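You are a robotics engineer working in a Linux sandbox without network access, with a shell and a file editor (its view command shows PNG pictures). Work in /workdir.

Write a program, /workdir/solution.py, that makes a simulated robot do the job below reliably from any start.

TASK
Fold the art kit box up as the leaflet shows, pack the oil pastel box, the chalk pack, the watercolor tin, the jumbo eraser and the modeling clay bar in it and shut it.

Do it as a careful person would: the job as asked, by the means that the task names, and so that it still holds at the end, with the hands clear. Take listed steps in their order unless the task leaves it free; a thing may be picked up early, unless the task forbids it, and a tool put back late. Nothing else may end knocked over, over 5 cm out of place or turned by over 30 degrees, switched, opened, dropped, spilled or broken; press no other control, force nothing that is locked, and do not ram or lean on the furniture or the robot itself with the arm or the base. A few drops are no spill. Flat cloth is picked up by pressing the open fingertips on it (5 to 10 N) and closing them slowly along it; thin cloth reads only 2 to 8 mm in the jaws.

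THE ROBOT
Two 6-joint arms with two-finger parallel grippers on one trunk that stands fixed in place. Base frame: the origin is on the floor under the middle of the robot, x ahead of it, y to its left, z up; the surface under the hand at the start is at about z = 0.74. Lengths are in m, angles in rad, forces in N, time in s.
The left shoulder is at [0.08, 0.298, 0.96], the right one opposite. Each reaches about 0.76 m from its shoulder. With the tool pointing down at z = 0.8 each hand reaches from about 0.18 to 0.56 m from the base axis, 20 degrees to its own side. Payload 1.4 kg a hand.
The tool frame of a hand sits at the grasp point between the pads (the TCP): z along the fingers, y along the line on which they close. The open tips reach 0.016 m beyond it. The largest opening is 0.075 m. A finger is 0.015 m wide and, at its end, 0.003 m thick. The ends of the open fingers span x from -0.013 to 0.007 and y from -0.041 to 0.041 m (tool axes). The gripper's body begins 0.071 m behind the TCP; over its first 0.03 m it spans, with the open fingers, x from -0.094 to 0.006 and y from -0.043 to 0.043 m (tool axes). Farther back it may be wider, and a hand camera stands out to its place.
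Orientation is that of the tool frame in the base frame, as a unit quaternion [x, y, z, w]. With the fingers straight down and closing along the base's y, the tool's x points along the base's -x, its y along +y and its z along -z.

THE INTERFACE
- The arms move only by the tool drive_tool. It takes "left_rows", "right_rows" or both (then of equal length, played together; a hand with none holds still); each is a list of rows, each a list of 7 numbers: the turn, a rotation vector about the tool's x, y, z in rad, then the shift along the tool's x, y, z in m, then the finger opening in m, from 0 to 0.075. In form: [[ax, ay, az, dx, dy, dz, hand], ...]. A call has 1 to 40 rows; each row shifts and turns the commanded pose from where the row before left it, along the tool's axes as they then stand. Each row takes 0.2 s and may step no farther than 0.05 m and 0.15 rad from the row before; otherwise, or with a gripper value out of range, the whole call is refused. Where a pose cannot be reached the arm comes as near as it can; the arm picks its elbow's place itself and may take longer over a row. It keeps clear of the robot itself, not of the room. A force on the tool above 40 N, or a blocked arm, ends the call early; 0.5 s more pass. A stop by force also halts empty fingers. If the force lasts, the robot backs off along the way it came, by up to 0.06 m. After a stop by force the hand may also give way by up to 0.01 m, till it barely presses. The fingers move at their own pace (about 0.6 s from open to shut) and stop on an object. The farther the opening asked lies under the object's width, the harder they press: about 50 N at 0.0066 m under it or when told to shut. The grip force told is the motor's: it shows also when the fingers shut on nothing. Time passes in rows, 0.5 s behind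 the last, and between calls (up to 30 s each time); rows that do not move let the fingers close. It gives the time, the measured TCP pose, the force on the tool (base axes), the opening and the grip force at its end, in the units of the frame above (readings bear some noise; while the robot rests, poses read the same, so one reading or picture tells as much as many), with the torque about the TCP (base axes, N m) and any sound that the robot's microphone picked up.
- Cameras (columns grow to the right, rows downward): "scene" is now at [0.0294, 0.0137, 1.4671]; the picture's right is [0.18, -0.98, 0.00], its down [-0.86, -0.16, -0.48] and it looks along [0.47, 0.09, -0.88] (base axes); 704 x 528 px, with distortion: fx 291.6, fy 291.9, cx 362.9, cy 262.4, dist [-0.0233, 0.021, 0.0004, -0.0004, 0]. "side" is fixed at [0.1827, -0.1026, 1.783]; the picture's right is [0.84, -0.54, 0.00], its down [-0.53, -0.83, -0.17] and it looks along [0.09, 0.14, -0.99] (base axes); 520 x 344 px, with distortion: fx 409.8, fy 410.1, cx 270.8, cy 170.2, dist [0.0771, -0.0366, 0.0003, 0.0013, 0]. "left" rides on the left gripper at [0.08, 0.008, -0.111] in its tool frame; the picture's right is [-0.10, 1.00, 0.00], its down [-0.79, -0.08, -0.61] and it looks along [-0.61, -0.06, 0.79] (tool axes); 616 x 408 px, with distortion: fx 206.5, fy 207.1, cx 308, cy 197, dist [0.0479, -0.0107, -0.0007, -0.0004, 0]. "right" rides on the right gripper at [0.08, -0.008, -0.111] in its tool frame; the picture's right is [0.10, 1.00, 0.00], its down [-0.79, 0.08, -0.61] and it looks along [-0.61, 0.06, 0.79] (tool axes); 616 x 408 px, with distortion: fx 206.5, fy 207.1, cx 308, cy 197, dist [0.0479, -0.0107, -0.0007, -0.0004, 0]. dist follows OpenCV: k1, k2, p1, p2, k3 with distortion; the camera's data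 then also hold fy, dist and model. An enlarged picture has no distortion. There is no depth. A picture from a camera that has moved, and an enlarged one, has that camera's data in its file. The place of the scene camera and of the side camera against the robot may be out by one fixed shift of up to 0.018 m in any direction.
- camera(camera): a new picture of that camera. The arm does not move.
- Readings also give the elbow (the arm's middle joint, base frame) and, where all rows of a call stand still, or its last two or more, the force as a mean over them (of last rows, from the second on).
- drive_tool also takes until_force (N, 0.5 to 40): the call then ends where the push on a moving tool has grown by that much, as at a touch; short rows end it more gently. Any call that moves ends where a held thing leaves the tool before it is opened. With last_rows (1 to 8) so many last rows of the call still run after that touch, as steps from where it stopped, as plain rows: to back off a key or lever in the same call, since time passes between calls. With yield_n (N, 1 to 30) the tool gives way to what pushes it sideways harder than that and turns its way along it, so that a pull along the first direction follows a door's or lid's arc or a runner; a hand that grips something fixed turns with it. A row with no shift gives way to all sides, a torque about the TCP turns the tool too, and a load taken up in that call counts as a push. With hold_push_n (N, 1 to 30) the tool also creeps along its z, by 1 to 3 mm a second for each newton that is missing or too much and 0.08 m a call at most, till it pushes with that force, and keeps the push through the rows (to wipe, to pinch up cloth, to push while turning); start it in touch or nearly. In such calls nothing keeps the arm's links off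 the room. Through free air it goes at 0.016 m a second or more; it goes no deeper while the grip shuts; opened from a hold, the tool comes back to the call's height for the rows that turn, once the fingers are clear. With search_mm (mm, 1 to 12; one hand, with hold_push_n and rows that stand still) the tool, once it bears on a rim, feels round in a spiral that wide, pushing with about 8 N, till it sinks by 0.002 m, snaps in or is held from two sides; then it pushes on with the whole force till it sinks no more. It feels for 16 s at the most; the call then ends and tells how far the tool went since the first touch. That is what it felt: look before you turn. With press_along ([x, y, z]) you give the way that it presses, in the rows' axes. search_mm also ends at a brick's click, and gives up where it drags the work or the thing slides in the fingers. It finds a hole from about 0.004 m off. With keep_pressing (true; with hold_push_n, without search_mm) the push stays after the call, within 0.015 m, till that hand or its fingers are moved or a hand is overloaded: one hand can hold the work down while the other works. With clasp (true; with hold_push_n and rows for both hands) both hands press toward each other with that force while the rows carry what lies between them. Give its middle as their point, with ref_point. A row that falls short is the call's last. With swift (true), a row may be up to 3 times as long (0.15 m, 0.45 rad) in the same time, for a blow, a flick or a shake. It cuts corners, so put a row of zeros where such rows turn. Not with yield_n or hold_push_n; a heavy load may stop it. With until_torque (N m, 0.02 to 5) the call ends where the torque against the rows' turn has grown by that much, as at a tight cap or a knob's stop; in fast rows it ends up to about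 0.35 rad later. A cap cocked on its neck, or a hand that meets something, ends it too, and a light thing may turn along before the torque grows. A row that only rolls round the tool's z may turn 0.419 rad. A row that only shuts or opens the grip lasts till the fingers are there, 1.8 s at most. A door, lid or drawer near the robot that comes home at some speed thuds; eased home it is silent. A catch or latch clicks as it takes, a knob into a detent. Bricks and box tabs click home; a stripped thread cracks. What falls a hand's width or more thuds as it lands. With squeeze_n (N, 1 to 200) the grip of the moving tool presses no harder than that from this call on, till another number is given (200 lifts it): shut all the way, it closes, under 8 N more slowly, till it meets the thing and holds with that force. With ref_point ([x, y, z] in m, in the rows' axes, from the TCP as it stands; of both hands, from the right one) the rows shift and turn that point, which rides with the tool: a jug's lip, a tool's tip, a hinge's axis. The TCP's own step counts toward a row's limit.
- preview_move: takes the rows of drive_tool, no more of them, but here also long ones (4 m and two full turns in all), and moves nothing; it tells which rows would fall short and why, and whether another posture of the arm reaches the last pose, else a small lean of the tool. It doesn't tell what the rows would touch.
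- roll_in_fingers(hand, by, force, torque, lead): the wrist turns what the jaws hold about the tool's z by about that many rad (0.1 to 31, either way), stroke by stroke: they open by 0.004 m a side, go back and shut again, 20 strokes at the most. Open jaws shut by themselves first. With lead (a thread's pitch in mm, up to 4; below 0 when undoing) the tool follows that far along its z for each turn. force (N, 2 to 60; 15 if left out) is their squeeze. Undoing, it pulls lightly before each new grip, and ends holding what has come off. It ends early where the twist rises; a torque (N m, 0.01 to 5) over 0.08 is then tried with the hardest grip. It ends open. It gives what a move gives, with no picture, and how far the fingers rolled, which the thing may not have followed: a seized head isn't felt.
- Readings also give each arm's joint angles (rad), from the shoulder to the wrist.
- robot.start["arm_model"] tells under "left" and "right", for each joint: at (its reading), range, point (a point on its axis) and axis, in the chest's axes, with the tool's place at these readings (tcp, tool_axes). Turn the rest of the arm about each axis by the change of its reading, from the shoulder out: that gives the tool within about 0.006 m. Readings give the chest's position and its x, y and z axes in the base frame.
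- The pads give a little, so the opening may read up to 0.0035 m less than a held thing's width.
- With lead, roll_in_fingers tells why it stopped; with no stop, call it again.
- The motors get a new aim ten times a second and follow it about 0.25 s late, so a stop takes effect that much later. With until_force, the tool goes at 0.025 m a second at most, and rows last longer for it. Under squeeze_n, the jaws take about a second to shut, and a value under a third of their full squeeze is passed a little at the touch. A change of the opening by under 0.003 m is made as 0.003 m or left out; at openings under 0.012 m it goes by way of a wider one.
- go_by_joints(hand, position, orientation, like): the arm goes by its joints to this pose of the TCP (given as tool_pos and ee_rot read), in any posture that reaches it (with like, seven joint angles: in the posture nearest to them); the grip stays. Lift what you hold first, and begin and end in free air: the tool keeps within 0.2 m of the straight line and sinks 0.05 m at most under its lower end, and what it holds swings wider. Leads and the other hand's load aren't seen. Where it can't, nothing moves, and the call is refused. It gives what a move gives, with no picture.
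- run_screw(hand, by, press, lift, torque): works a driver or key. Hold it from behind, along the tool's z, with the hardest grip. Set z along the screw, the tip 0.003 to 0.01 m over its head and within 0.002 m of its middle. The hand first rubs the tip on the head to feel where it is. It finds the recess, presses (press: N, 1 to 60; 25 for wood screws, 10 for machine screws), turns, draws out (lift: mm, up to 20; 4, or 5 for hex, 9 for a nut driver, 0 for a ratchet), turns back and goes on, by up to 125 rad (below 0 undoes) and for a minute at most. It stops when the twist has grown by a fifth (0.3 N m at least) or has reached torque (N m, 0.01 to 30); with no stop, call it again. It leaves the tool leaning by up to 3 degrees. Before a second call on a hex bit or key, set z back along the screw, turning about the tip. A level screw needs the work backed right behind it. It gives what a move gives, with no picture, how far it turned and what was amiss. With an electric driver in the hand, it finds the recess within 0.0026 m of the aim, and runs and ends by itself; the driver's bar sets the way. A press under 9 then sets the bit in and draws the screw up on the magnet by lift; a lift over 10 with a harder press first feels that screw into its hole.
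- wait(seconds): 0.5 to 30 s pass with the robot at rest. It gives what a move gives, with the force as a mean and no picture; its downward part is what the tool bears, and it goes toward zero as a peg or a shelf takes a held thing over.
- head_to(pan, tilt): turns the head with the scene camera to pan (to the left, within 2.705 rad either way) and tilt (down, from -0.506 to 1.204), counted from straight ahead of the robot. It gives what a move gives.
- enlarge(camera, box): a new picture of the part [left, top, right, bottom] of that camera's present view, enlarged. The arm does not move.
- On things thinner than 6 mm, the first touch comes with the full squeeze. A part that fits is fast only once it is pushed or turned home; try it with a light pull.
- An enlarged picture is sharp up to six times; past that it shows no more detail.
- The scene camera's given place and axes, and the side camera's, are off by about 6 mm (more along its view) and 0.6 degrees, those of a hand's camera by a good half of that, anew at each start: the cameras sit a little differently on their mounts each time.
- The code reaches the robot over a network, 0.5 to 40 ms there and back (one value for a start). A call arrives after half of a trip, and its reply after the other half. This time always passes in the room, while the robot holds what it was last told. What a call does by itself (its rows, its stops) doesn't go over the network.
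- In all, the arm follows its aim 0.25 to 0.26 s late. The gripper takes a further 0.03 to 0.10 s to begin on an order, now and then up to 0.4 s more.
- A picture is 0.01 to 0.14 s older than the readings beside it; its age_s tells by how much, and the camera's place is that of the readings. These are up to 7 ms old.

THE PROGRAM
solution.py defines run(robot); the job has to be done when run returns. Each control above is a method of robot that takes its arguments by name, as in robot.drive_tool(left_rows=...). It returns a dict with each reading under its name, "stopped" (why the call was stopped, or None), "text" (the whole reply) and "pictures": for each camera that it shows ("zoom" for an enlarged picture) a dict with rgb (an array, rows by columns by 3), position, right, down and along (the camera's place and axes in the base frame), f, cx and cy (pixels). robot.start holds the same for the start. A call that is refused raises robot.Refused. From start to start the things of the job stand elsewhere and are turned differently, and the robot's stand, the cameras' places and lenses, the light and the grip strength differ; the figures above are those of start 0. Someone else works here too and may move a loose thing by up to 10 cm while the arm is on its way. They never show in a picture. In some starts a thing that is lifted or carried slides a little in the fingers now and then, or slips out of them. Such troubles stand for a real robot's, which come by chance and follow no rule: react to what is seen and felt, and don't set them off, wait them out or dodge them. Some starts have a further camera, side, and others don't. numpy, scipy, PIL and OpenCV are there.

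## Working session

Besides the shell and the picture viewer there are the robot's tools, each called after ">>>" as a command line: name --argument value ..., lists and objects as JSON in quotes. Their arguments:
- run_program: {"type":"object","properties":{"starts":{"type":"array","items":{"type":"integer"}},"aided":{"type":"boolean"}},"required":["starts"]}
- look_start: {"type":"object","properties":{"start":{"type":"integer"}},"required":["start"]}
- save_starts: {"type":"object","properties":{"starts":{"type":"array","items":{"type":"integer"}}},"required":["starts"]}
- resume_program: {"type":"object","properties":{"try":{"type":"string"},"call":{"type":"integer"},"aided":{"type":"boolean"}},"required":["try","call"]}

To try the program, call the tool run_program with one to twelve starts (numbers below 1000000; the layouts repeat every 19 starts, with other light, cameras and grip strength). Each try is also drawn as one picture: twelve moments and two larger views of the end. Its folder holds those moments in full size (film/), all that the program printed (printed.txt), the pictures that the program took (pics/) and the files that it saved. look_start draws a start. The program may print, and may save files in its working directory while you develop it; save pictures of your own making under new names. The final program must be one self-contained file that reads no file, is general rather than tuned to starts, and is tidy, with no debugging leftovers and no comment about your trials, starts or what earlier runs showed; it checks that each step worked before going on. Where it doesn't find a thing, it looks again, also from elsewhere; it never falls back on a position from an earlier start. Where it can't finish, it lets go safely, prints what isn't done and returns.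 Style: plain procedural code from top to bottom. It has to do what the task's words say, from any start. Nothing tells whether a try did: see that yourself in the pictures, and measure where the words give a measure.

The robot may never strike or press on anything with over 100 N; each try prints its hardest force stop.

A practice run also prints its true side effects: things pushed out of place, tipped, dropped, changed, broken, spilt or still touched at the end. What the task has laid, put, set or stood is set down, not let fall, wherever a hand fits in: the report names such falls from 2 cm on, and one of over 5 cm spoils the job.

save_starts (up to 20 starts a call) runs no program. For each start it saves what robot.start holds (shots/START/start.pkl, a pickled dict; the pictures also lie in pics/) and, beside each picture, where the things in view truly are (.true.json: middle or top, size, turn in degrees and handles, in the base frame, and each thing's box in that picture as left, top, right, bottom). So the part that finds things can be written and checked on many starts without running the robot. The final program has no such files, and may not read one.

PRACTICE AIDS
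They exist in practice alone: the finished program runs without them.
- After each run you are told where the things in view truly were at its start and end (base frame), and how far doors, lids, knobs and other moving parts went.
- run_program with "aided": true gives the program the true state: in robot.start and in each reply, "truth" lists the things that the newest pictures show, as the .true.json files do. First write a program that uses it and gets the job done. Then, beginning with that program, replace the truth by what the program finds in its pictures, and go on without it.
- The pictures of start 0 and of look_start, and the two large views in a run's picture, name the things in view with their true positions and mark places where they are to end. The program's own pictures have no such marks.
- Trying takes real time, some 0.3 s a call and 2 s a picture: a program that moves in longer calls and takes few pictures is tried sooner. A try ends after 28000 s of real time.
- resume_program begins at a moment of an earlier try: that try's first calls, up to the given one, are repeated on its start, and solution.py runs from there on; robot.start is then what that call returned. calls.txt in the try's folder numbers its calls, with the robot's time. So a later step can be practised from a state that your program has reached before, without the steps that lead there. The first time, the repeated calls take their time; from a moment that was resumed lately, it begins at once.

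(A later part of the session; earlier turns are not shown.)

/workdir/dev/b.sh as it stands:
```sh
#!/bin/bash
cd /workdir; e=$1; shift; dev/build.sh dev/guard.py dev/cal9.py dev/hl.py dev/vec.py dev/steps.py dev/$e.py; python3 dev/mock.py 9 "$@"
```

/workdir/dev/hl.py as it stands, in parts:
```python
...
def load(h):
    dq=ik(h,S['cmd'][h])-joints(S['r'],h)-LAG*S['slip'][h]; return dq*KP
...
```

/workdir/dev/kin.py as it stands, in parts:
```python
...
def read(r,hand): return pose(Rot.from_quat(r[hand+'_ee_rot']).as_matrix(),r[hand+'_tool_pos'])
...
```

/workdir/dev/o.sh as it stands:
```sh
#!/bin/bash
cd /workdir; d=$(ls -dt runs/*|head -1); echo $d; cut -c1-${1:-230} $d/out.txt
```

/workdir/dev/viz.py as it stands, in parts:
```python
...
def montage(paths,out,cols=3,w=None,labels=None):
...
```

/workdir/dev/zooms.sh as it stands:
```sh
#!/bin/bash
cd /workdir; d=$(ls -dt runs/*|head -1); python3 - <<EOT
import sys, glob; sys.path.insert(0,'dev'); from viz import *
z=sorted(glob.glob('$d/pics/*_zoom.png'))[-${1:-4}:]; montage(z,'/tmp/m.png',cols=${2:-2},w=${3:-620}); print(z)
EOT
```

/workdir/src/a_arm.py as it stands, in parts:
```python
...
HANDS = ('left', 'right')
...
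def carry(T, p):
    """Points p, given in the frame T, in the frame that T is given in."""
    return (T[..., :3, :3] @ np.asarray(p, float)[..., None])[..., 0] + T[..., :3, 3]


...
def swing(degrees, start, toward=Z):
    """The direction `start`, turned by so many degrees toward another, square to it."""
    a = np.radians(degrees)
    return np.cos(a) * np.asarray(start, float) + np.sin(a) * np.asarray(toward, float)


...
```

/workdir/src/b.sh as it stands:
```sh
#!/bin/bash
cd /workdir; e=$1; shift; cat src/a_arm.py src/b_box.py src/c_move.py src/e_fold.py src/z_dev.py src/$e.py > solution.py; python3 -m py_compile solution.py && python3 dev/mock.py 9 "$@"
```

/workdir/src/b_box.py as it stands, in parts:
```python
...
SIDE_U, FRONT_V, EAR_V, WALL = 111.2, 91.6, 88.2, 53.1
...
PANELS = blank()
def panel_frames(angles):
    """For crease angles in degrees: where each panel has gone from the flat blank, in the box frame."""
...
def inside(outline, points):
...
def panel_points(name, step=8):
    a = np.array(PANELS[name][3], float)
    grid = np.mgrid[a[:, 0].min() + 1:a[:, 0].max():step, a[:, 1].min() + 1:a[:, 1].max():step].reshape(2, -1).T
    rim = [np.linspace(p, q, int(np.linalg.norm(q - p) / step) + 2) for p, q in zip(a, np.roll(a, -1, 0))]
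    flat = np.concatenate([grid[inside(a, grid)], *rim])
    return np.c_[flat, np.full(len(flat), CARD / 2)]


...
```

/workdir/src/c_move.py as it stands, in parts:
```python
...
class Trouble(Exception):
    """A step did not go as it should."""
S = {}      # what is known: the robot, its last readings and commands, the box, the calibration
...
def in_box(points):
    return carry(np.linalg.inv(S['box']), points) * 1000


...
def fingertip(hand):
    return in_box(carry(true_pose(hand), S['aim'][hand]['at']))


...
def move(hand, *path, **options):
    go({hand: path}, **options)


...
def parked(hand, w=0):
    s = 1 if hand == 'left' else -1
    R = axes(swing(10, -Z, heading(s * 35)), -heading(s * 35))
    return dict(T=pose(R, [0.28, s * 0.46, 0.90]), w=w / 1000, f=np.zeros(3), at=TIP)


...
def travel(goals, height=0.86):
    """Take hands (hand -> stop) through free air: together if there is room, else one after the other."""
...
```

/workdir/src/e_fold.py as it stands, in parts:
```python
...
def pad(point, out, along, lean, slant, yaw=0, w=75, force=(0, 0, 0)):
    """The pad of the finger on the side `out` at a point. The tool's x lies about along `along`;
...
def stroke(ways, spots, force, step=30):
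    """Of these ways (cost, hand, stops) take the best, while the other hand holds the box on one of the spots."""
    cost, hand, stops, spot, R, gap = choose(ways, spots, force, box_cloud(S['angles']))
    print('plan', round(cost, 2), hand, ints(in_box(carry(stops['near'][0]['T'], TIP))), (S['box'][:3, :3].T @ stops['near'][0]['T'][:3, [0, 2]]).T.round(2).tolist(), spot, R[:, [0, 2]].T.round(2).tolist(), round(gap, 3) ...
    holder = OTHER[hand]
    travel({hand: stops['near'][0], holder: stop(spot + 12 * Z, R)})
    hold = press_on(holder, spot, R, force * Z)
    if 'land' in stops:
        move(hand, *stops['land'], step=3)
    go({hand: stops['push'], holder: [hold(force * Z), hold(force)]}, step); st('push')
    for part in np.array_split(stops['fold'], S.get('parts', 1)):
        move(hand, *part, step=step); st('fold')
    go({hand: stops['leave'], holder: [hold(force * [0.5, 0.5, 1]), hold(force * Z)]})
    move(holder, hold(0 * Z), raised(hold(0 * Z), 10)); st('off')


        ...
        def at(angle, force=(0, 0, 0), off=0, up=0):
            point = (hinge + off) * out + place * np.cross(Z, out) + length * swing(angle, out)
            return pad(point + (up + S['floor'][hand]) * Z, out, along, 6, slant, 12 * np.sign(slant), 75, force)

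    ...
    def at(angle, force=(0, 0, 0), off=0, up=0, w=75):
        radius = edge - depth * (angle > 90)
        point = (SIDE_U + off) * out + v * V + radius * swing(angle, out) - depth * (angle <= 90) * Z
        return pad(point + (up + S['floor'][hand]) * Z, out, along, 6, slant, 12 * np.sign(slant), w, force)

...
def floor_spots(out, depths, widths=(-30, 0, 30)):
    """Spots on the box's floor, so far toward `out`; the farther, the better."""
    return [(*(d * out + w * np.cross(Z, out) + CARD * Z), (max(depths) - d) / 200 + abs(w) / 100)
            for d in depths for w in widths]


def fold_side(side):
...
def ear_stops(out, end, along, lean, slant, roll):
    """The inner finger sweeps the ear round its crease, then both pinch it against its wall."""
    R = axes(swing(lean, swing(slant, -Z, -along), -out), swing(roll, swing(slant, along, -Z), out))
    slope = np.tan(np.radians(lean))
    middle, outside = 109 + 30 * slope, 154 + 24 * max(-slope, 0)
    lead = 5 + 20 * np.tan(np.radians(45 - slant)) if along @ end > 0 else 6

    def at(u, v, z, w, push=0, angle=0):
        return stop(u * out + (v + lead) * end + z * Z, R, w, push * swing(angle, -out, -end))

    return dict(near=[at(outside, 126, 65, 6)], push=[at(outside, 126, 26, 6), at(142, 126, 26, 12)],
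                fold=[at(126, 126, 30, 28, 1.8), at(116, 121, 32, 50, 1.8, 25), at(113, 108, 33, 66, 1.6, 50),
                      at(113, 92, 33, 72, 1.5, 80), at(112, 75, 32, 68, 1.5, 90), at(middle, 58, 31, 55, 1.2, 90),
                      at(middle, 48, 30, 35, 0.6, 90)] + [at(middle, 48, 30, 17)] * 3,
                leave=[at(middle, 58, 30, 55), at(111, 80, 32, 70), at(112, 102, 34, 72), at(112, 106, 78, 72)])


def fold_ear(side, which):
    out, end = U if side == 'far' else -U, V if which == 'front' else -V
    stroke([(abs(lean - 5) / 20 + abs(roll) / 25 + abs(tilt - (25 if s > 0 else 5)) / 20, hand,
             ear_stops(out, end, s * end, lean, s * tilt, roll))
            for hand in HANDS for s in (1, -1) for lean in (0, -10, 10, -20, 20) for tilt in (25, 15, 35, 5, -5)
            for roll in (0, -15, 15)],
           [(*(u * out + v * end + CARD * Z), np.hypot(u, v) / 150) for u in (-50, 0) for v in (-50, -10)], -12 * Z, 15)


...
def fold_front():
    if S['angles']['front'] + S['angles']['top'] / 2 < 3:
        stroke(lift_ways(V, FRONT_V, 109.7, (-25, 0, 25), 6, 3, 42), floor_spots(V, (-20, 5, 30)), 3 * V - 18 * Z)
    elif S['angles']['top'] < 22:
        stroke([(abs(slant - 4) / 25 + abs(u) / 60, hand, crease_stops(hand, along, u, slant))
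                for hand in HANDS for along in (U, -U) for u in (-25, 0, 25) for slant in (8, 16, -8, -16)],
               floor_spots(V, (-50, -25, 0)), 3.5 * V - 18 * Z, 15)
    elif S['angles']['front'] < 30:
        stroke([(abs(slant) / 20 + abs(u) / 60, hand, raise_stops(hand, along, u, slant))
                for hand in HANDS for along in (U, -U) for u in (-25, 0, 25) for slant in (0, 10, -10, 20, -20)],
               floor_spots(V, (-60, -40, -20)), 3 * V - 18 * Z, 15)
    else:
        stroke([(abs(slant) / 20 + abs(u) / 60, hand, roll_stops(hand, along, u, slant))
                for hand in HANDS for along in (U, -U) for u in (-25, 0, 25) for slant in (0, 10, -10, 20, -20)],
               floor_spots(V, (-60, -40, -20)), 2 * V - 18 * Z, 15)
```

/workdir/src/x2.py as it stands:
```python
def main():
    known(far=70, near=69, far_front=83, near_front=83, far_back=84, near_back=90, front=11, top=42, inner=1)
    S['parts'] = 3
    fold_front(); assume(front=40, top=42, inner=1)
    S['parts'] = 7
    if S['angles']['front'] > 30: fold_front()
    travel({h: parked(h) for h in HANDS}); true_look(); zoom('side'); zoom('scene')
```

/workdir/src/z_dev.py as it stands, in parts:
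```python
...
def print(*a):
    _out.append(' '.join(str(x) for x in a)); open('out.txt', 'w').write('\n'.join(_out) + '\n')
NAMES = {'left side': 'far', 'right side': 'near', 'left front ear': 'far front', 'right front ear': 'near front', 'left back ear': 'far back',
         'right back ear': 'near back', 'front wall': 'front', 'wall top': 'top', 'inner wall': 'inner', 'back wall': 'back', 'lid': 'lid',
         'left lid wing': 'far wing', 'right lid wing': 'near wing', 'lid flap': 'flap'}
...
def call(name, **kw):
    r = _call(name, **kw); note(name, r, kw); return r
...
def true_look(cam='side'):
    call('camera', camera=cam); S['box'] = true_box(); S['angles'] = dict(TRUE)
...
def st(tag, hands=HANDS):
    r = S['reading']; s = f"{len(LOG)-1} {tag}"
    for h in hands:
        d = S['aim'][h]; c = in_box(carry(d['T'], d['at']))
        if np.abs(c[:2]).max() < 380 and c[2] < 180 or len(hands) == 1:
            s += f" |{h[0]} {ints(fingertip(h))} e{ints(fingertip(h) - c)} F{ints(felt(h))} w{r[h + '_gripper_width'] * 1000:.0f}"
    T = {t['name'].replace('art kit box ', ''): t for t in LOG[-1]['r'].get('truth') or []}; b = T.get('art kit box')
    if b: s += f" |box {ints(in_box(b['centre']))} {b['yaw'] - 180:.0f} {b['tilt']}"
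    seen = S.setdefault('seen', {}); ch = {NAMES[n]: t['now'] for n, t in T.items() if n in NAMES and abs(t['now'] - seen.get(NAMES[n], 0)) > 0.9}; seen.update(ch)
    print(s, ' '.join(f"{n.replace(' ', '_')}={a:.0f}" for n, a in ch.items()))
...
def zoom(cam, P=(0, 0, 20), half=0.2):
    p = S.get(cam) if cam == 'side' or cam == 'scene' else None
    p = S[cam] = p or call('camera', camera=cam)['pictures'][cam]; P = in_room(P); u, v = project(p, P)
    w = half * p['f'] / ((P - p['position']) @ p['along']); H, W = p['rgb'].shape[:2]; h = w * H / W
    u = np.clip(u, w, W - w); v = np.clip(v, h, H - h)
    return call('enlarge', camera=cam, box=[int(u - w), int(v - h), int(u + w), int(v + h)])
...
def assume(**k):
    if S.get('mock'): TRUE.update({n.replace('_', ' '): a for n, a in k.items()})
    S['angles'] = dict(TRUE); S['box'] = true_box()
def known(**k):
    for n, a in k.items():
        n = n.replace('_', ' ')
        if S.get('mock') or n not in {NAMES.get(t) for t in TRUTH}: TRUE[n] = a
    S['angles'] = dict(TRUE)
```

```bash
cd /workdir && python3 - <<'EOT'
import re
s=open('src/e_fold.py').read()
a=s.index("    return dict(near=[at(outside, 126, 65, 6)]"); b=s.index("def fold_ear")
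s=s[:a]+'''    sweep = [at(126, 126, 30, 28, 1.8), at(116, 121, 32, 50, 1.8, 25), at(113, 108, 33, 66, 1.6, 50),
             at(113, 92, 33, 72, 1.5, 80), at(112, 80, 32, 68, 1.5, 90)]
    stops = dict(near=[at(outside, 126, 65, 6)], push=[at(outside, 126, 26, 6), at(142, 126, 26, 12)], fold=sweep,
                 leave=[at(113, 102, 33, 72), at(116, 116, 34, 66), at(116, 118, 78, 66)])
    if end @ V < 0:
        stops.update(fold=sweep + [at(middle, 58, 31, 55, 1.2, 90), at(middle, 48, 30, 35, 0.6, 90)] + [at(middle, 48, 30, 17)] * 3,
                     leave=[at(middle, 58, 30, 55), at(111, 80, 32, 70), at(112, 102, 34, 72), at(112, 106, 78, 72)])
    return stops


'''+s[b:]
s=s.replace("""               floor_spots(V, (-60, -40, -20)), 2 * V - 18 * Z, 15)""","""               floor_spots(V, (-65, -45)), 2 * V - 18 * Z, 15)""")
open('src/e_fold.py','w').write(s)
open('src/x2.py','w').write('''def main():
    known(far=70, near=69)
    fold_ear('near', 'front'); assume(near_front=55)
    fold_ear('far', 'front'); assume(far_front=55)
    fold_ear('near', 'back'); assume(near_back=85)
    fold_ear('far', 'back'); assume(far_back=85)
    fold_front(); assume(front=7)
    S['parts'] = 2
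    fold_front(); assume(front=11, top=42, inner=1)
    S['parts'] = 3
    fold_front(); assume(front=40, top=42, inner=1)
    travel({h: parked(h) for h in HANDS}); true_look(); zoom('side'); zoom('scene')
''')
EOT
bash src/b.sh x2 runs/044_start9 20
```

```text
plan 0.58 left [-154 138 65] [[-0.0, 0.91, -0.42], [0.0, -0.42, -0.91]] [  0. -10.   3.] [[-0.5, -0.87, 0.0], [-0.12, 0.07, -0.99]] 0.047
plan 1.64 left [163 138 65] [[-0.0, 0.91, -0.42], [0.34, -0.4, -0.85]] [  0. -10.   3.] [[-0.99, -0.03, 0.13], [-0.14, 0.24, -0.96]] 0.023
plan 1.64 right [-158 -138 65] [[0.0, -0.91, -0.42], [-0.17, 0.42, -0.89]] [ 0. 10.  3.] [[-0.93, 0.3, -0.21], [0.14, -0.24, -0.96]] 0.024
plan 0.92 right [154 -132 65] [[0.0, 1.0, 0.09], [0.0, 0.09, -1.0]] [ 0. 10.  3.] [[0.18, 0.95, -0.27], [-0.0, -0.28, -0.96]] 0.022
plan 0.59 left [7 174 16] [[-0.97, -0.21, -0.14], [0.16, -0.07, -0.98]] [ 0. 30.  3.] [[-0.76, 0.64, 0.14], [-0.12, 0.07, -0.99]] 0.025
plan 0.59 left [7 173 16] [[-0.97, -0.21, -0.14], [0.15, -0.04, -0.99]] [0. 0. 3.] [[-0.77, 0.63, 0.09], [0.0, 0.14, -0.99]] 0.024
plan 0.96 left [-25 151 48] [[-1.0, 0.0, 0.0], [-0.0, -0.09, -1.0]] [  0. -40.   3.] [[-1.0, 0.0, 0.0], [0.0, 0.41, -0.91]] 0.022
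call 16 {'right BODY': np.float64(-0.001)}
call 18 {'right BODY': np.float64(-0.005)}
mock ok 58 calls 117 s
```

>>> resume_program --try "runs/044_start9" --call 80 --aided true

```text
start 9: the program ran to its end; ended at 268 s after 108 calls; force stops 0; side effects: none; picture: runs/053_start9/film.png
truly, at the start (base frame, m): art kit box middle [0.394, -0.123, 0.741], turned 172.0 degrees; oil pastel box middle [0.494, 0.243, 0.754], turned -76.0 degrees; art kit box inside top [0.394, -0.125, 0.743], turned 172.0 degrees; chalk pack middle [0.416, 0.239, 0.755], turned -80.0 degrees; watercolor tin middle [0.347, 0.213, 0.753], turned -76.0 degrees; jumbo eraser middle [0.281, 0.212, 0.754], turned -80.0 degrees; modeling clay bar middle [0.227, 0.188, 0.755], turned -76.0 degrees; art kit box right side middle [0.257, -0.105, 0.741], turned to 0.0 degrees (shut 90.0, open 0.0); art kit box right front ear middle [0.273, 0.012, 0.741], turned to -0.0 degrees (shut 90.0, open 0.0); art kit box front wall middle [0.41, -0.006, 0.741], turned to -0.0 degrees (shut 90.0, open 0.0); art kit box wall top middle [0.414, 0.024, 0.741], turned to -0.0 degrees (shut 90.0, open 0.0); supplies mat middle [0.366, 0.223, 0.742], turned -78.0 degrees; art kit box right back ear middle [0.242, -0.221, 0.741], turned to 0.0 degrees (shut 90.0, open 0.0); art kit box inner wall middle [0.418, 0.053, 0.741], turned to -0.0 degrees (shut 90.0, open 0.0); art kit box back wall middle [0.378, -0.24, 0.741], turned to -0.0 degrees (shut 90.0, open 0.0); art kit box left front ear middle [0.546, -0.025, 0.741], turned to -0.0 degrees (shut 90.0, open 0.0)
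truly, at the end (base frame, m): art kit box middle [0.395, -0.122, 0.741], turned 172.0 degrees; oil pastel box middle [0.494, 0.243, 0.754], turned -76.0 degrees; art kit box inside top [0.394, -0.124, 0.743], turned 172.0 degrees; chalk pack middle [0.416, 0.239, 0.755], turned -80.0 degrees; watercolor tin middle [0.347, 0.213, 0.753], turned -76.0 degrees; jumbo eraser middle [0.281, 0.212, 0.754], turned -80.0 degrees; modeling clay bar middle [0.227, 0.188, 0.755], turned -76.0 degrees; art kit box lid flap middle [0.345, -0.458, 0.742], turned to 0.0 degrees (shut 90.0, open 0.0); art kit box right lid wing middle [0.234, -0.335, 0.742], turned to 0.0 degrees (shut 90.0, open 0.0); art kit box lid middle [0.361, -0.351, 0.742], turned to -0.1 degrees (shut 90.0, open 0.0); art kit box left lid wing middle [0.486, -0.373, 0.742], turned to 0.0 degrees (shut 90.0, open 0.0); art kit box right back ear middle [0.281, -0.197, 0.78], turned to 83.9 degrees (shut 90.0, open 0.0); art kit box back wall middle [0.377, -0.239, 0.742], turned to 0.0 degrees (shut 90.0, open 0.0); supplies mat middle [0.366, 0.223, 0.742], turned -78.0 degrees; art kit box left back ear middle [0.478, -0.229, 0.778], turned to 79.5 degrees (shut 90.0, open 0.0); art kit box right side middle [0.27, -0.103, 0.764], turned to 56.9 degrees (shut 90.0, open 0.0)
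truly, parts that move: art kit box right side turns from 90 (shut) to 0 (open) degrees: 0 at the start, 0 to 90.9 on the way, 56.9 at the end; art kit box right front ear turns from 90 (shut) to 0 (open) degrees: -0 at the start, -1 to 103.2 on the way, 54.5 at the end; art kit box front wall turns from 90 (shut) to 0 (open) degrees: -0 at the start, -0 to 86.4 on the way, 39.8 at the end; art kit box wall top turns from 90 (shut) to 0 (open) degrees: -0 at the start, -0.3 to 74.5 on the way, 32.7 at the end; art kit box right back ear turns from 90 (shut) to 0 (open) degrees: 0 at the start, -1 to 161.6 on the way, 83.9 at the end; art kit box inner wall turns from 90 (shut) to 0 (open) degrees: -0 at the start, -0 to 14.7 on the way, 1 at the end; art kit box back wall turns from 90 (shut) to 0 (open) degrees: -0 at the start, -0 to 0.1 on the way, 0 at the end; art kit box left front ear turns from 90 (shut) to 0 (open) degrees: -0 at the start, -1.3 to 111.6 on the way, 93.2 at the end
```

```bash
cd /workdir && dev/o.sh 200
```

```text
runs/053_start9
plan 0.58 left [-154 138 65] [[-0.0, 0.91, -0.42], [0.0, -0.42, -0.91]] [  0. -10.   3.] [[-0.5, -0.87, 0.0], [-0.12, 0.07, -0.99]] 0.047
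6 push |l [-142 141 26] e[-0 2 -0] F[0 -0 -1] w12 |r [-1 -10 2] e[-1 0 2] F[-0 0 -12] w0 |box [-0 -0 1] -8 0 near_front=-1 far=70 near=69 far_back=-1 near_back=-1
7 fold |l [-105 85 36] e[7 -7 4] F[-1 -1 -0] w68 |r [-2 -10 2] e[-2 0 2] F[-0 0 -12] w0 |box [-0 -0 1] -8 0 near_front=103 near=81
9 off |l [-117 133 77] e[-1 2 -1] F[-0 0 0] w66 |r [-4 -11 6] e[-4 -1 -4] F[0 0 1] w0 |box [-0 -0 1] -8 0 near_front=52 near=69
plan 1.64 left [163 138 65] [[0.0, 0.91, -0.42], [0.34, -0.4, -0.85]] [  0. -10.   3.] [[-0.99, -0.03, 0.13], [-0.14, 0.24, -0.96]] 0.023
12 push |l [145 141 24] e[3 3 -2] F[-1 -0 1] w13 |r [1 -11 3] e[1 -1 3] F[-0 1 -13] w0 |box [0 0 1] -8 0 far_front=2
13 fold |l [114 89 37] e[2 -3 5] F[0 -1 -1] w68 |r [0 -11 3] e[0 -1 3] F[-0 1 -13] w0 |box [0 0 1] -8 0 far_front=112 far=82
15 off |l [115 133 74] e[-1 3 -4] F[-0 0 1] w66 |r [-3 -11 8] e[-3 -1 -1] F[0 0 -0] w0 |box [0 0 1] -8 0 far_front=57 far=71
plan 1.66 right [-158 -138 65] [[-0.0, -0.91, -0.42], [-0.17, 0.42, -0.89]] [ 0. 10.  3.] [[-0.93, 0.3, -0.21], [0.14, -0.24, -0.96]] 0.024
18 push |l [-1 9 5] e[-1 -1 2] F[0 -0 -13] w0 |r [-147 -141 25] e[-5 -3 -1] F[0 0 -1] w12 |box [0 0 1] -8 0 near_back=1
19 fold |l [-1 9 5] e[-1 -1 2] F[0 -0 -13] w0 |r [-111 -66 28] e[-7 -5 -2] F[1 0 2] w17 |box [0 0 1] -8 0 near_back=162 near=91
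21 off |l [-3 12 9] e[-3 2 -4] F[1 -1 -1] w0 |r [-110 -118 80] e[2 0 2] F[-0 1 -1] w70 |box [0 0 1] -8 0 near_back=84 near=68
plan 0.92 right [154 -132 65] [[0.0, 1.0, 0.09], [-0.0, 0.09, -1.0]] [ 0. 10.  3.] [[0.18, 0.95, -0.27], [-0.0, -0.28, -0.96]] 0.022
25 push |l [-2 9 5] e[-2 -1 2] F[1 -0 -14] w0 |r [140 -135 20] e[-2 -3 -6] F[-0 0 1] w12 |box [0 0 1] -8 0 far_back=3
26 fold |l [-2 9 5] e[-2 -1 2] F[1 -0 -14] w0 |r [118 -58 34] e[9 -4 4] F[-0 1 -2] w17 |box [0 0 1] -8 0 far_back=163 far=75
28 off |l [-2 10 11] e[-2 0 -2] F[1 -1 -2] w0 |r [111 -112 77] e[-1 -0 -1] F[0 0 0] w72 |box [0 0 1] -8 0 far_back=85 far=71
plan 0.59 left [7 174 16] [[-0.97, -0.21, -0.14], [0.16, -0.07, -0.98]] [ 0. 30.  3.] [[-0.94, 0.33, 0.11], [-0.07, 0.12, -0.99]] 0.022
33 push |l [-2 201 -1] e[-2 -1 0] F[0 -6 -3] w75 |r [-1 30 3] e[-1 -0 3] F[-0 3 -17] w0 |box [0 0 1] -8 0 
34 fold |l [-1 172 73] e[-1 -1 -1] F[0 -6 -2] w75 |r [-1 30 3] e[-1 -0 3] F[-0 3 -17] w0 |box [0 0 1] -8 0 inner=12 top=13 front=30 near=67
36 off |l [1 205 37] e[1 1 -2] F[-0 -0 0] w74 |r [-5 29 6] e[-5 -1 -4] F[1 -0 1] w0 |box [0 0 1] -8 0 inner=-0 top=-0 front=8
plan 0.59 left [7 173 17] [[-0.97, -0.21, -0.14], [0.15, -0.04, -0.99]] [0. 0. 3.] [[-0.77, 0.63, 0.09], [0.0, 0.14, -0.99]] 0.024
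40 push |l [1 199 3] e[1 -1 1] F[0 -4 -2] w75 |r [0 0 3] e[0 0 3] F[-0 4 -18] w0 |box [0 0 1] -8 0 
41 fold |l [1 161 68] e[1 -3 7] F[0 -7 -5] w75 |r [0 0 3] e[0 0 3] F[-0 4 -18] w0 |box [0 0 1] -8 0 inner=15 top=21 front=31 near=66
42 fold |l [1 117 68] e[1 1 3] F[0 -4 -4] w75 |r [0 0 3] e[0 0 3] F[-0 4 -18] w0 |box [0 0 1] -8 0 inner=12 top=74 far=70 near_front=60
44 off |l [-2 195 62] e[-2 -0 -2] F[-0 0 1] w74 |r [-1 -2 7] e[-1 -2 -3] F[-0 0 0] w0 |box [0 0 1] -8 0 inner=1 top=36 front=14 near_front=52
plan 0.96 left [-25 154 48] [[-1.0, 0.0, 0.0], [0.0, -0.09, -1.0]] [  0. -40.   3.] [[-1.0, 0.0, 0.0], [0.0, 0.41, -0.91]] 0.022
47 push |l [-25 172 5] e[0 -5 0] F[0 -0 -1] w74 |r [-0 -39 3] e[-0 1 4] F[-0 3 -18] w0 |box [0 0 1] -8 0 far_back=80
48 fold |l [-23 140 17] e[2 -3 13] F[0 -9 -4] w75 |r [-0 -40 3] e[-0 0 4] F[-0 3 -18] w0 |box [0 0 1] -8 0 front=23 top=56 inner=3
49 fold |l [-22 126 36] e[3 1 9] F[0 -8 -4] w75 |r [-0 -40 3] e[-0 0 4] F[-0 3 -18] w0 |box [0 0 1] -8 0 top=40 front=47 inner=2 near_front=62 far_front=64 far=63
50 fold |l [-22 94 49] e[3 -7 12] F[-0 -6 -4] w75 |r [-0 -40 3] e[-0 0 4] F[-0 3 -18] w0 |box [0 0 1] -8 0 top=31 front=86 near_front=94 far_front=93 near=57
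52 off |l [-24 149 97] e[1 -1 -3] F[0 0 -0] w74 |r [-3 -41 7] e[-3 -1 -3] F[0 0 -0] w0 |box [0 0 1] -8 0 top=33 front=40 near_front=54
box 0.395 -0.122 -8 far=62 near=57 far_front=93 near_front=54 far_back=80 near_back=84 front=40 top=33 inner=1
```

```bash
cd /workdir && dev/zooms.sh 2; tail -12 runs/053_start9/calls.txt; python3 - <<'EOT'
import pickle
L=pickle.load(open('/workdir/runs/053_start9/log.pkl','rb'))
for i in range(46,len(L)):
    print(i,L[i]['name'],{t['name'][12:]:t['now'] for t in L[i]['r'].get('truth') or [] if 'now' in t and 'lid' not in t['name'] and 'back' not in t['name']})
EOT
```

```text
['runs/053_start9/pics/219_zoom.png', 'runs/053_start9/pics/221_zoom.png']
177 259.6 s drive_tool
178 259.6 s preview_move
179 261.7 s drive_tool
180 261.8 s preview_move
181 263.7 s drive_tool
182 263.7 s preview_move
183 267.9 s drive_tool
184 267.9 s camera
185 267.9 s camera
186 267.9 s enlarge
187 267.9 s camera
188 267.9 s enlarge
46 drive_tool {'inner wall': 1.3, 'wall top': 35.5, 'front wall': 13.5, 'right front ear': 51.9, 'left side': 69.8, 'right side': 65.3}
47 drive_tool {'wall top': 35.9, 'front wall': 13.4, 'inner wall': 1.3, 'right front ear': 51.9, 'left front ear': 57.2, 'left side': 69.8}
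48 drive_tool {'front wall': 23.0, 'wall top': 56.3, 'inner wall': 3.3, 'right front ear': 51.9, 'left front ear': 57.2, 'left side': 69.8}
49 drive_tool {'wall top': 39.9, 'front wall': 46.9, 'inner wall': 1.5, 'right front ear': 62.5, 'left front ear': 64.4, 'left side': 62.6}
50 drive_tool {'inner wall': 0.8, 'wall top': 31.0, 'front wall': 86.2, 'right front ear': 93.6, 'left front ear': 92.9, 'right side': 56.9}
51 drive_tool {'inner wall': 1.0, 'wall top': 32.7, 'front wall': 40.0, 'right front ear': 54.6, 'left side': 61.8, 'right side': 56.9}
52 drive_tool {'inner wall': 1.0, 'wall top': 32.7, 'front wall': 39.8, 'right front ear': 54.5, 'left side': 61.8, 'right side': 56.9}
53 drive_tool {'right side': 56.9}
54 camera {'right side': 56.9}
55 camera {'right side': 56.9}
56 enlarge {'right side': 56.9}
57 camera {'right side': 56.9}
58 enlarge {'right side': 56.9}
```

View /tmp/m.png

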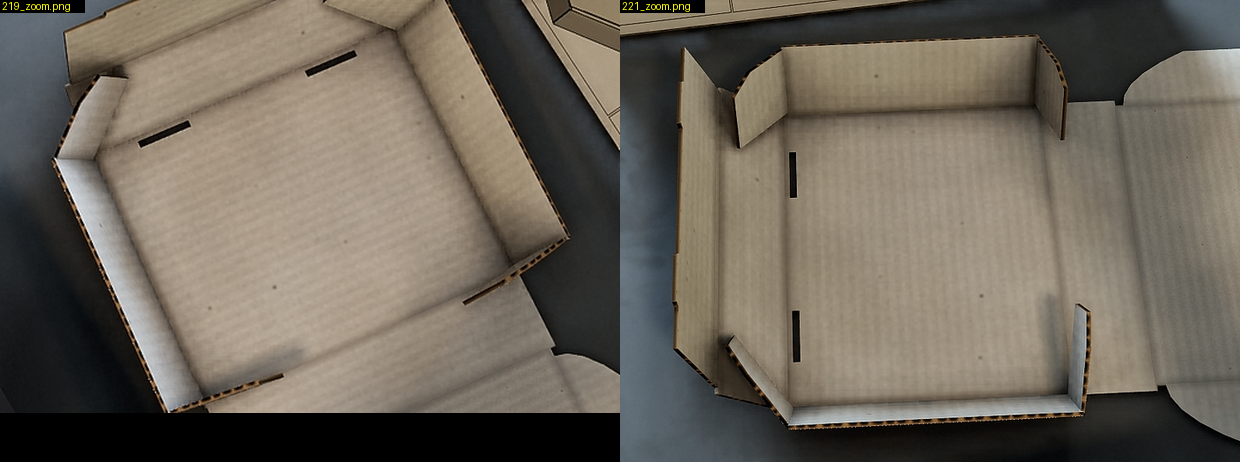

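```bash
cd /workdir && cat > src/x2.py <<'EOT'
def main():
    known(far=62, near=57, far_front=57, near_front=55, far_back=80, near_back=84, front=40, top=33, inner=1)
    S['parts'] = 12
    fold_front()
    travel({h: parked(h) for h in HANDS}); true_look(); zoom('side'); zoom('scene')
EOT
python3 - <<'EOT'
s=open('/workdir/src/e_fold.py').read()
s=s.replace("""        move(hand, *part, step=step); st('fold')
""","""        move(hand, *part, step=step); st('fold')
        if S.get('spy'): S['spy'](hand, holder)
""")
open('/workdir/src/e_fold.py','w').write(s)
s=open('/workdir/src/x2.py').read()
s=s.replace("    fold_front()\n","""    def spy(hand, holder):
        call('camera', camera=holder); call('camera', camera='scene'); st('  ', ())
        a = S['aim'][hand]
        if np.linalg.norm(fingertip(hand) - in_box(carry(a['T'], a['at']))) > 32: raise Trouble('jam')
    S['spy'] = spy
    fold_front()
""")
open('/workdir/src/x2.py','w').write(s)
s=open('/workdir/src/z_dev.py').read()
s=s.replace("""    if b: s += f" |box""","""    if b and hands: s += f" |box""")
s=s.replace("""ch = {NAMES[n]: t['now'] for n, t in T.items() if n in NAMES and abs(t['now'] - seen.get(NAMES[n], 0)) > 0.9}""","""ch = {n: a for n, a in TRUE.items() if abs(a - seen.get(n, 0)) > 0.9}""")
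open('/workdir/src/z_dev.py','w').write(s)
EOT
bash src/b.sh x2 runs/053_start9 58
```

```text
plan 0.87 left [0 164 100] [[-0.98, -0.0, -0.17], [0.16, -0.42, -0.89]] [  0. -45.   3.] [[-0.77, 0.64, 0.0], [-0.0, -0.0, -1.0]] 0.024
TROUBLE 21 jam
mock ok 21 calls 12 s
```

>>> resume_program --try "runs/053_start9" --call 183 --aided true

```text
start 9: the program ran to its end; ended at 284 s after 33 calls; force stops 0; side effects: art box is still touched; art box inner is still touched; picture: runs/054_start9/film.png
truly, at the start (base frame, m): art kit box middle [0.394, -0.123, 0.741], turned 172.0 degrees; oil pastel box middle [0.494, 0.243, 0.754], turned -76.0 degrees; art kit box inside top [0.394, -0.125, 0.743], turned 172.0 degrees; chalk pack middle [0.416, 0.239, 0.755], turned -80.0 degrees; watercolor tin middle [0.347, 0.213, 0.753], turned -76.0 degrees; jumbo eraser middle [0.281, 0.212, 0.754], turned -80.0 degrees; modeling clay bar middle [0.227, 0.188, 0.755], turned -76.0 degrees; art kit box right side middle [0.257, -0.105, 0.741], turned to 0.0 degrees (shut 90.0, open 0.0); art kit box right front ear middle [0.273, 0.012, 0.741], turned to -0.0 degrees (shut 90.0, open 0.0); art kit box front wall middle [0.41, -0.006, 0.741], turned to -0.0 degrees (shut 90.0, open 0.0); art kit box wall top middle [0.414, 0.024, 0.741], turned to -0.0 degrees (shut 90.0, open 0.0); supplies mat middle [0.366, 0.223, 0.742], turned -78.0 degrees; art kit box right back ear middle [0.242, -0.221, 0.741], turned to 0.0 degrees (shut 90.0, open 0.0); art kit box inner wall middle [0.418, 0.053, 0.741], turned to -0.0 degrees (shut 90.0, open 0.0); art kit box back wall middle [0.378, -0.24, 0.741], turned to -0.0 degrees (shut 90.0, open 0.0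); art kit box left front ear middle [0.546, -0.025, 0.741], turned to -0.0 degrees (shut 90.0, open 0.0)
truly, at the end (base frame, m): art kit box middle [0.395, -0.122, 0.741], turned 172.0 degrees; oil pastel box middle [0.494, 0.243, 0.754], turned -76.0 degrees; art kit box inside top [0.394, -0.124, 0.743], turned 172.0 degrees; chalk pack middle [0.416, 0.239, 0.755], turned -80.0 degrees; watercolor tin middle [0.347, 0.213, 0.753], turned -76.0 degrees; jumbo eraser middle [0.281, 0.212, 0.754], turned -80.0 degrees; modeling clay bar middle [0.227, 0.188, 0.755], turned -76.0 degrees; art kit box wall top middle [0.406, -0.044, 0.795], turned to 58.6 degrees (shut 90.0, open 0.0); art kit box inner wall middle [0.402, -0.072, 0.802], turned to 9.2 degrees (shut 90.0, open 0.0); art kit box front wall middle [0.407, -0.036, 0.768], turned to 100.2 degrees (shut 90.0, open 0.0); art kit box back wall middle [0.377, -0.239, 0.741], turned to 0.1 degrees (shut 90.0, open 0.0); art kit box right back ear middle [0.29, -0.199, 0.776], turned to 83.9 degrees (shut 90.0, open 0.0); art kit box left back ear middle [0.471, -0.228, 0.775], turned to 79.5 degrees (shut 90.0, open 0.0); art kit box left front ear middle [0.503, -0.071, 0.772], turned to 138.2 degrees (shut 90.0, open 0.0); art kit box right front ear middle [0.304, -0.042, 0.773], turned to 139.7 degrees (shut 90.0, open 0.0); art kit box left side middle [0.512, -0.139, 0.767], turned to 73.8 degrees (shut 90.0, open 0.0)
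truly, parts that move: art kit box right side turns from 90 (shut) to 0 (open) degrees: 0 at the start, 0 to 90.9 on the way, 56.9 at the end; art kit box right front ear turns from 90 (shut) to 0 (open) degrees: -0 at the start, -1 to 139.7 on the way, 139.7 at the end; art kit box front wall turns from 90 (shut) to 0 (open) degrees: -0 at the start, -0 to 100.2 on the way, 100.2 at the end; art kit box wall top turns from 90 (shut) to 0 (open) degrees: -0 at the start, -0.3 to 74.5 on the way, 58.6 at the end; art kit box right back ear turns from 90 (shut) to 0 (open) degrees: 0 at the start, -1 to 161.6 on the way, 83.9 at the end; art kit box inner wall turns from 90 (shut) to 0 (open) degrees: -0 at the start, -0 to 14.7 on the way, 9.2 at the end; art kit box back wall turns from 90 (shut) to 0 (open) degrees: -0 at the start, -0 to 0.1 on the way, 0.1 at the end; art kit box left front ear turns from 90 (shut) to 0 (open) degrees: -0 at the start, -1.3 to 138.2 on the way, 138.2 at the end
```

```bash
cd /workdir && dev/o.sh 200
```

```text
runs/054_start9
plan 0.87 left [0 164 100] [[-0.98, -0.0, -0.17], [0.16, -0.42, -0.89]] [  0. -45.   3.] [[-0.77, 0.64, 0.0], [-0.0, -0.0, -1.0]] 0.024
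6 push |l [-1 148 73] e[-1 -1 -2] F[-0 0 1] w0 |r [-2 -44 2] e[-2 1 3] F[-0 2 -18] w0 |box [-0 -0 1] -8 0 far=62 near=57 far_front=58 near_front=54 far_back=80 near_back=84 front=40 top=33 inner=1
7 fold |l [0 121 85] e[0 2 -1] F[-0 -1 0] w10 |r [-2 -44 2] e[-2 1 3] F[-0 2 -18] w0 |box [-0 -0 1] -8 0 far=61 far_front=68 near_front=66 front=53 top=42
9    
10 fold |l [-0 92 87] e[-0 0 0] F[-0 -1 -0] w29 |r [-2 -44 2] e[-2 1 3] F[-0 2 -18] w0 |box [-0 -0 1] -8 0 far_front=78 near_front=79 front=67 top=50 inner=4
12    
13 fold |l [-0 66 80] e[-0 -1 4] F[0 -2 -3] w50 |r [-2 -44 2] e[-2 1 3] F[-0 2 -18] w0 |box [-0 -0 1] -8 0 far=62 far_front=98 near_front=98 front=80 top=58 inner=6
15    
16 fold |l [0 49 73] e[0 -6 11] F[1 -1 -6] w58 |r [-2 -44 2] e[-2 1 3] F[-0 2 -18] w0 |box [-0 -0 1] -8 0 far=66 far_front=119 near_front=120 front=91 inner=7
18    
19 fold |l [0 39 66] e[0 -12 18] F[1 -1 -11] w58 |r [-2 -44 2] e[-2 1 3] F[-0 2 -18] w0 |box [-0 -0 1] -8 0 far=73 far_front=136 near_front=138 front=100
21    
22 fold |l [-0 37 65] e[-0 -17 29] F[3 -4 -16] w51 |r [-2 -44 2] e[-2 1 3] F[-0 2 -18] w0 |box [-0 -0 1] -8 0 far_front=138 near_front=140 inner=9
24    
TROUBLE 24 jam
box 0.395 -0.122 -8 far=74 near=57 far_front=138 near_front=140 far_back=80 near_back=84 front=100 top=59 inner=9
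```

```bash
cd /workdir && ls runs/054_start9/pics | grep png | tr '\n' ' '; python3 - <<'EOT'
import sys, glob; sys.path.insert(0,'dev'); from viz import *
z=sorted(glob.glob('runs/054_start9/pics/*_right.png')); print(z)
montage(z[-8:][::2],'/tmp/m.png',cols=2,w=616)
EOT
```

```text
220_side.png 229_right.png 230_scene.png 233_right.png 234_scene.png 237_right.png 238_scene.png 241_right.png 242_scene.png 245_right.png 246_scene.png 249_right.png 250_scene.png ['runs/054_start9/pics/229_right.png', 'runs/054_start9/pics/233_right.png', 'runs/054_start9/pics/237_right.png', 'runs/054_start9/pics/241_right.png', 'runs/054_start9/pics/245_right.png', 'runs/054_start9/pics/249_right.png']
```

View /tmp/m.png

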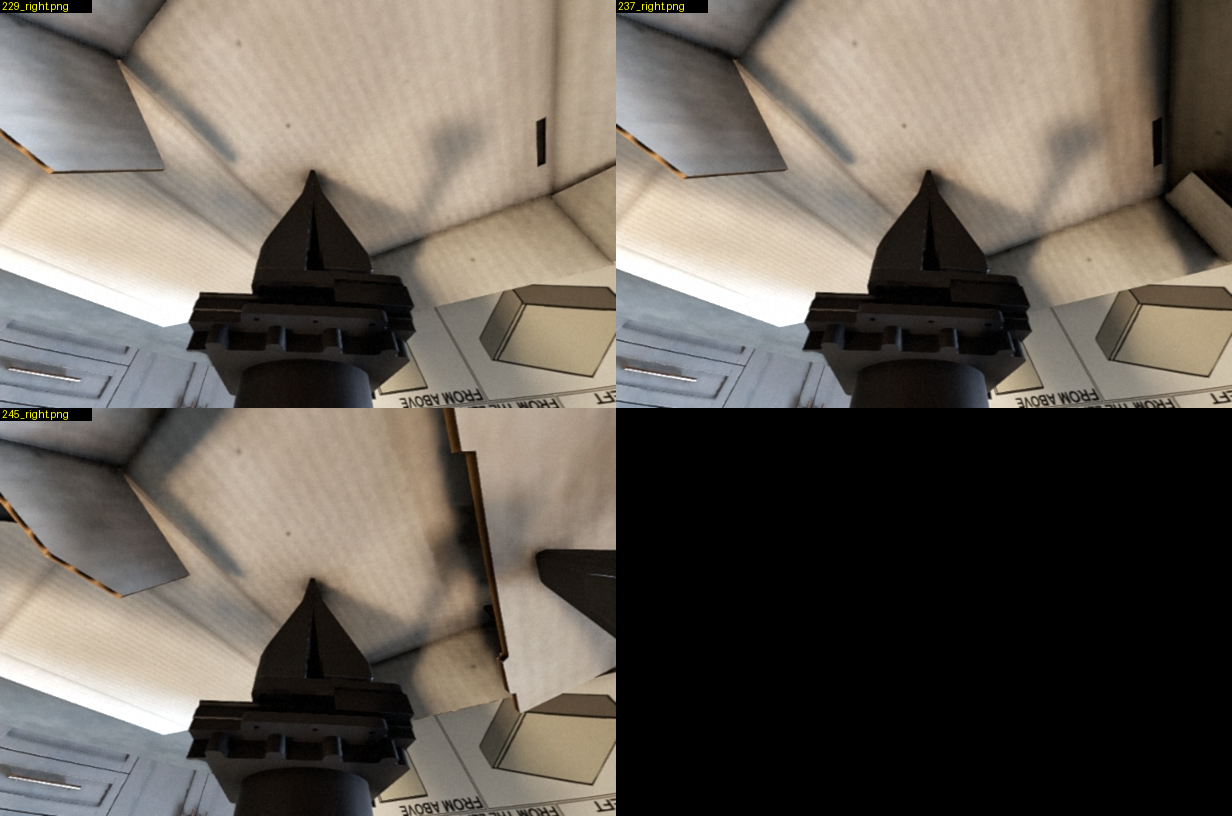

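```bash
cd /workdir && cat > /tmp/c.py <<'EOT'
exec(open('src/a_arm.py').read()); exec(open('src/b_box.py').read())
np.set_printoptions(precision=1, suppress=True, linewidth=200)
def clear(S,E,F,T,I):
    fr=panel_frames({'far':S,'far front':E,'front':F,'top':T,'inner':I})
    out=[]
    for a in ('far front','far'):
        P=panel_points(a,1.0); P=np.r_[P+[0,0,1.5],P-[0,0,1.5]]
        W=carry(fr[a],P)
        for b in ('front','top','inner'):
            Q=carry(np.linalg.inv(fr[b]),W); m=inside(PANELS[b][3],Q)&(Q[:,2]>-3)
            if m.any():
                k=np.flatnonzero(m)[Q[m,2].argmin()]
                if Q[k,2]<7: out.append(f"{a}/{b} gap {Q[k,2]-3:.1f} flat{P[k,:2]} at{W[k]} on{Q[k,:2]}")
    print((S,E,F,T,I)); [print('   ',o) for o in out]
for s in [(61,68,53,42,2),(61,78,67,50,4),(62,98,80,58,6),(66,119,91,58,7),(73,136,100,58,7),(74,138,100,59,9),(74,112,88,66,6),(79,128,96,67,10),(69,98,89,39,2),(57,93.6,86,31,1)]: clear(*s)
EOT
python3 /tmp/c.py
```

```text
(61, 68, 53, 42, 2)
    far front/front gap -0.0 flat[114.5 147.5] at[ 65.2 111.8  30.8] on[ 65.2 127.1]
    far/front gap 3.2 flat[114.2  88.2] at[111.3  88.2   4.8] on[111.3  92.2]
(61, 78, 67, 50, 4)
    far front/front gap 1.0 flat[114.5 147.5] at[ 62.3 102.   32.4] on[ 62.3 124.1]
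    far front/inner gap 0.2 flat[152.  147.5] at[ 80.5 102.   65.2] on[ 80.5 162.7]
    far/front gap 2.3 flat[112.2  88.2] at[110.4  88.2   3.1] on[110.4  91.7]
(62, 98, 80, 58, 6)
    far front/front gap 1.1 flat[114.5  89.2] at[111.7  89.5   5. ] on[111.7  94.7]
    far front/inner gap 0.0 flat[162.3 127. ] at[101.1  84.3  64.8] on[101.1 164.6]
    far/front gap 2.0 flat[111.2  88.2] at[109.9  88.2   2.2] on[109.9  91.7]
(66, 119, 91, 58, 7)
    far front/front gap 0.5 flat[114.5  88.2] at[111.9  89.5   4.8] on[111.9  94.9]
    far front/inner gap 0.4 flat[162.3 127. ] at[100.3  70.7  62.3] on[100.3 166.1]
    far/front gap 1.8 flat[116.2  88.2] at[111.8  88.2   6.6] on[111.8  96.8]
(73, 136, 100, 58, 7)
    far front/front gap -0.1 flat[116.5  88.2] at[111.7  89.2   6.9] on[111.7  97.3]
    far front/inner gap 0.1 flat[162.3 127. ] at[99.3 61.3 58.6] on[ 99.3 166.3]
    far/front gap 0.6 flat[118.1  88.2] at[111.8  88.2   8.6] on[111.8  99.2]
(74, 138, 100, 59, 9)
    far front/front gap -0.2 flat[117.5  88.2] at[111.9  89.2   7.9] on[111.9  98.3]
    far front/inner gap -0.1 flat[162.3 127. ] at[99.3 60.4 58.1] on[ 99.3 167.2]
    far/front gap 0.5 flat[119.1  88.2] at[111.9  88.2   9.5] on[111.9 100.1]
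(74, 112, 88, 66, 6)
    far front/front gap 0.6 flat[114.5  88.2] at[111.6  89.6   4.8] on[111.6  94.9]
    far front/inner gap -0.3 flat[162.3 127. ] at[90.2 75.1 60.7] on[ 90.2 164.1]
    far/front gap 1.9 flat[111.2  88.2] at[109.8  88.2   1.9] on[109.8  91.9]
(79, 128, 96, 67, 10)
    far front/front gap -0.2 flat[119.5  88.2] at[111.9  89.4   9.8] on[111.9 100.1]
    far front/top gap 0.5 flat[162.3 104.1] at[107.7  79.6  54.2] on[107.7 150.9]
    far front/inner gap -1.2 flat[162.3 127. ] at[90.  65.5 57.7] on[ 90.  165.6]
    far/front gap 0.6 flat[123.1  88.2] at[112.   88.2  13.5] on[112.  103.9]
(69, 98, 89, 39, 2)
    far front/front gap 0.6 flat[114.5  89.2] at[111.3  89.5   5. ] on[111.3  95.1]
    far front/top gap 1.4 flat[162.3 112.1] at[107.2  86.4  57.8] on[107.2 151. ]
    far front/inner gap -0.4 flat[162.3 127. ] at[93.4 84.3 63.1] on[ 93.4 156.5]
    far/front gap 1.9 flat[111.2  88.2] at[109.8  88.2   2. ] on[109.8  92.1]
(57, 93.6, 86, 31, 1)
    far front/front gap 0.8 flat[114.5  90.2] at[111.3  89.6   5.4] on[111.3  95.3]
    far front/top gap 4.0 flat[156.5 121.2] at[108.2  87.6  57.5] on[108.2 150.9]
    far front/inner gap 0.5 flat[152.  147.5] at[83.7 86.  68. ] on[ 83.7 161. ]
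    far/front gap 1.9 flat[111.2  88.2] at[109.9  88.2   2.3] on[109.9  92.2]
```

```bash
cd /workdir && cat > src/x2.py <<'EOT'
_side_stops = side_stops
def side_stops(hand, out, along, v, slant, now):
    s = _side_stops(hand, out, along, v, slant, now)
    def at(angle, n, radius=40, up=0):
        return pad(SIDE_U * out + v * V + radius * swing(angle, out) + (up + 2 + S['floor'][hand]) * Z, out, along, 6, slant, 12 * np.sign(slant), 0, n * swing(angle + 90, out) - 0.3 * n * Z * (angle < 150))
    s['fold'] = s['fold'][:-1] + [at(132, 6.5), at(138, 9), at(142, 12), at(148, 15), at(155, 18), at(160, 20)]
    s['leave'] = [at(135, 5), at(120, 3)] + s['leave']
    return s
def main():
    known(far=70, near=69)
    S['parts'] = 11
    def spy(hand, holder):
        a = S['aim'][hand]
        if np.linalg.norm(a['f']) > 15: call('camera', camera=holder); st('  ', ())
    S['spy'] = spy
    fold_side('near')
    true_look(); st('end', ())
EOT
bash src/b.sh x2 runs/044_start9 20
```

```text
plan 0.99 left [-102 28 47] [[0.21, 0.97, -0.14], [0.07, -0.16, -0.98]] [20.  0.  3.] [[-0.78, -0.62, -0.06], [-0.2, 0.35, -0.91]] 0.025
mock ok 25 calls 25 s
```

>>> resume_program --try "runs/044_start9" --call 80 --aided true

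```text
start 9: the program ran to its end; ended at 167 s after 41 calls; force stops 0; side effects: none; picture: runs/055_start9/film.png
truly, at the start (base frame, m): art kit box middle [0.394, -0.123, 0.741], turned 172.0 degrees; oil pastel box middle [0.494, 0.243, 0.754], turned -76.0 degrees; art kit box inside top [0.394, -0.125, 0.743], turned 172.0 degrees; chalk pack middle [0.416, 0.239, 0.755], turned -80.0 degrees; watercolor tin middle [0.347, 0.213, 0.753], turned -76.0 degrees; jumbo eraser middle [0.281, 0.212, 0.754], turned -80.0 degrees; modeling clay bar middle [0.227, 0.188, 0.755], turned -76.0 degrees; art kit box right side middle [0.257, -0.105, 0.741], turned to 0.0 degrees (shut 90.0, open 0.0); art kit box right front ear middle [0.273, 0.012, 0.741], turned to -0.0 degrees (shut 90.0, open 0.0); art kit box front wall middle [0.41, -0.006, 0.741], turned to -0.0 degrees (shut 90.0, open 0.0); art kit box wall top middle [0.414, 0.024, 0.741], turned to -0.0 degrees (shut 90.0, open 0.0); supplies mat middle [0.366, 0.223, 0.742], turned -78.0 degrees; art kit box right back ear middle [0.242, -0.221, 0.741], turned to 0.0 degrees (shut 90.0, open 0.0); art kit box inner wall middle [0.418, 0.053, 0.741], turned to -0.0 degrees (shut 90.0, open 0.0); art kit box back wall middle [0.378, -0.24, 0.741], turned to -0.0 degrees (shut 90.0, open 0.0); art kit box left front ear middle [0.546, -0.025, 0.741], turned to -0.0 degrees (shut 90.0, open 0.0)
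truly, at the end (base frame, m): art kit box middle [0.395, -0.122, 0.741], turned 171.0 degrees; oil pastel box middle [0.494, 0.243, 0.754], turned -76.0 degrees; art kit box inside top [0.395, -0.124, 0.743], turned 171.0 degrees; chalk pack middle [0.416, 0.239, 0.755], turned -80.0 degrees; watercolor tin middle [0.347, 0.213, 0.753], turned -76.0 degrees; jumbo eraser middle [0.281, 0.212, 0.754], turned -80.0 degrees; modeling clay bar middle [0.227, 0.188, 0.755], turned -76.0 degrees; art kit box right side middle [0.276, -0.104, 0.767], turned to 70.0 degrees (shut 90.0, open 0.0); art kit box right front ear middle [0.293, 0.012, 0.766], turned to -1.3 degrees (shut 90.0, open 0.0); art kit box left side middle [0.514, -0.14, 0.767], turned to 70.5 degrees (shut 90.0, open 0.0); art kit box back wall middle [0.377, -0.239, 0.742], turned to 0.0 degrees (shut 90.0, open 0.0); art kit box front wall middle [0.413, -0.005, 0.742], turned to 0.0 degrees (shut 90.0, open 0.0); art kit box left back ear middle [0.497, -0.256, 0.766], turned to -1.3 degrees (shut 90.0, open 0.0); art kit box right back ear middle [0.257, -0.22, 0.766], turned to -1.3 degrees (shut 90.0, open 0.0); art kit box wall top middle [0.417, 0.025, 0.742], turned to -0.0 degrees (shut 90.0, open 0.0); art kit box left front ear middle [0.532, -0.024, 0.766], turned to -1.3 degrees (shut 90.0, open 0.0)
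truly, parts that move: art kit box right side turns from 90 (shut) to 0 (open) degrees: 0 at the start, 0 to 126.8 on the way, 70 at the end; art kit box right front ear turns from 90 (shut) to 0 (open) degrees: -0 at the start, -1.3 to -0 on the way, -1.3 at the end; art kit box front wall turns from 90 (shut) to 0 (open) degrees: -0 at the start, -0 to -0 on the way, 0 at the end; art kit box wall top turns from 90 (shut) to 0 (open) degrees: -0 at the start, -0 to -0 on the way, -0 at the end; art kit box right back ear turns from 90 (shut) to 0 (open) degrees: 0 at the start, -1.3 to 0 on the way, -1.3 at the end; art kit box inner wall turns from 90 (shut) to 0 (open) degrees: -0 at the start, -0 to -0 on the way, -0 at the end; art kit box back wall turns from 90 (shut) to 0 (open) degrees: -0 at the start, -0 to 0.1 on the way, 0 at the end; art kit box left front ear turns from 90 (shut) to 0 (open) degrees: -0 at the start, -1.3 to -0 on the way, -1.3 at the end
```

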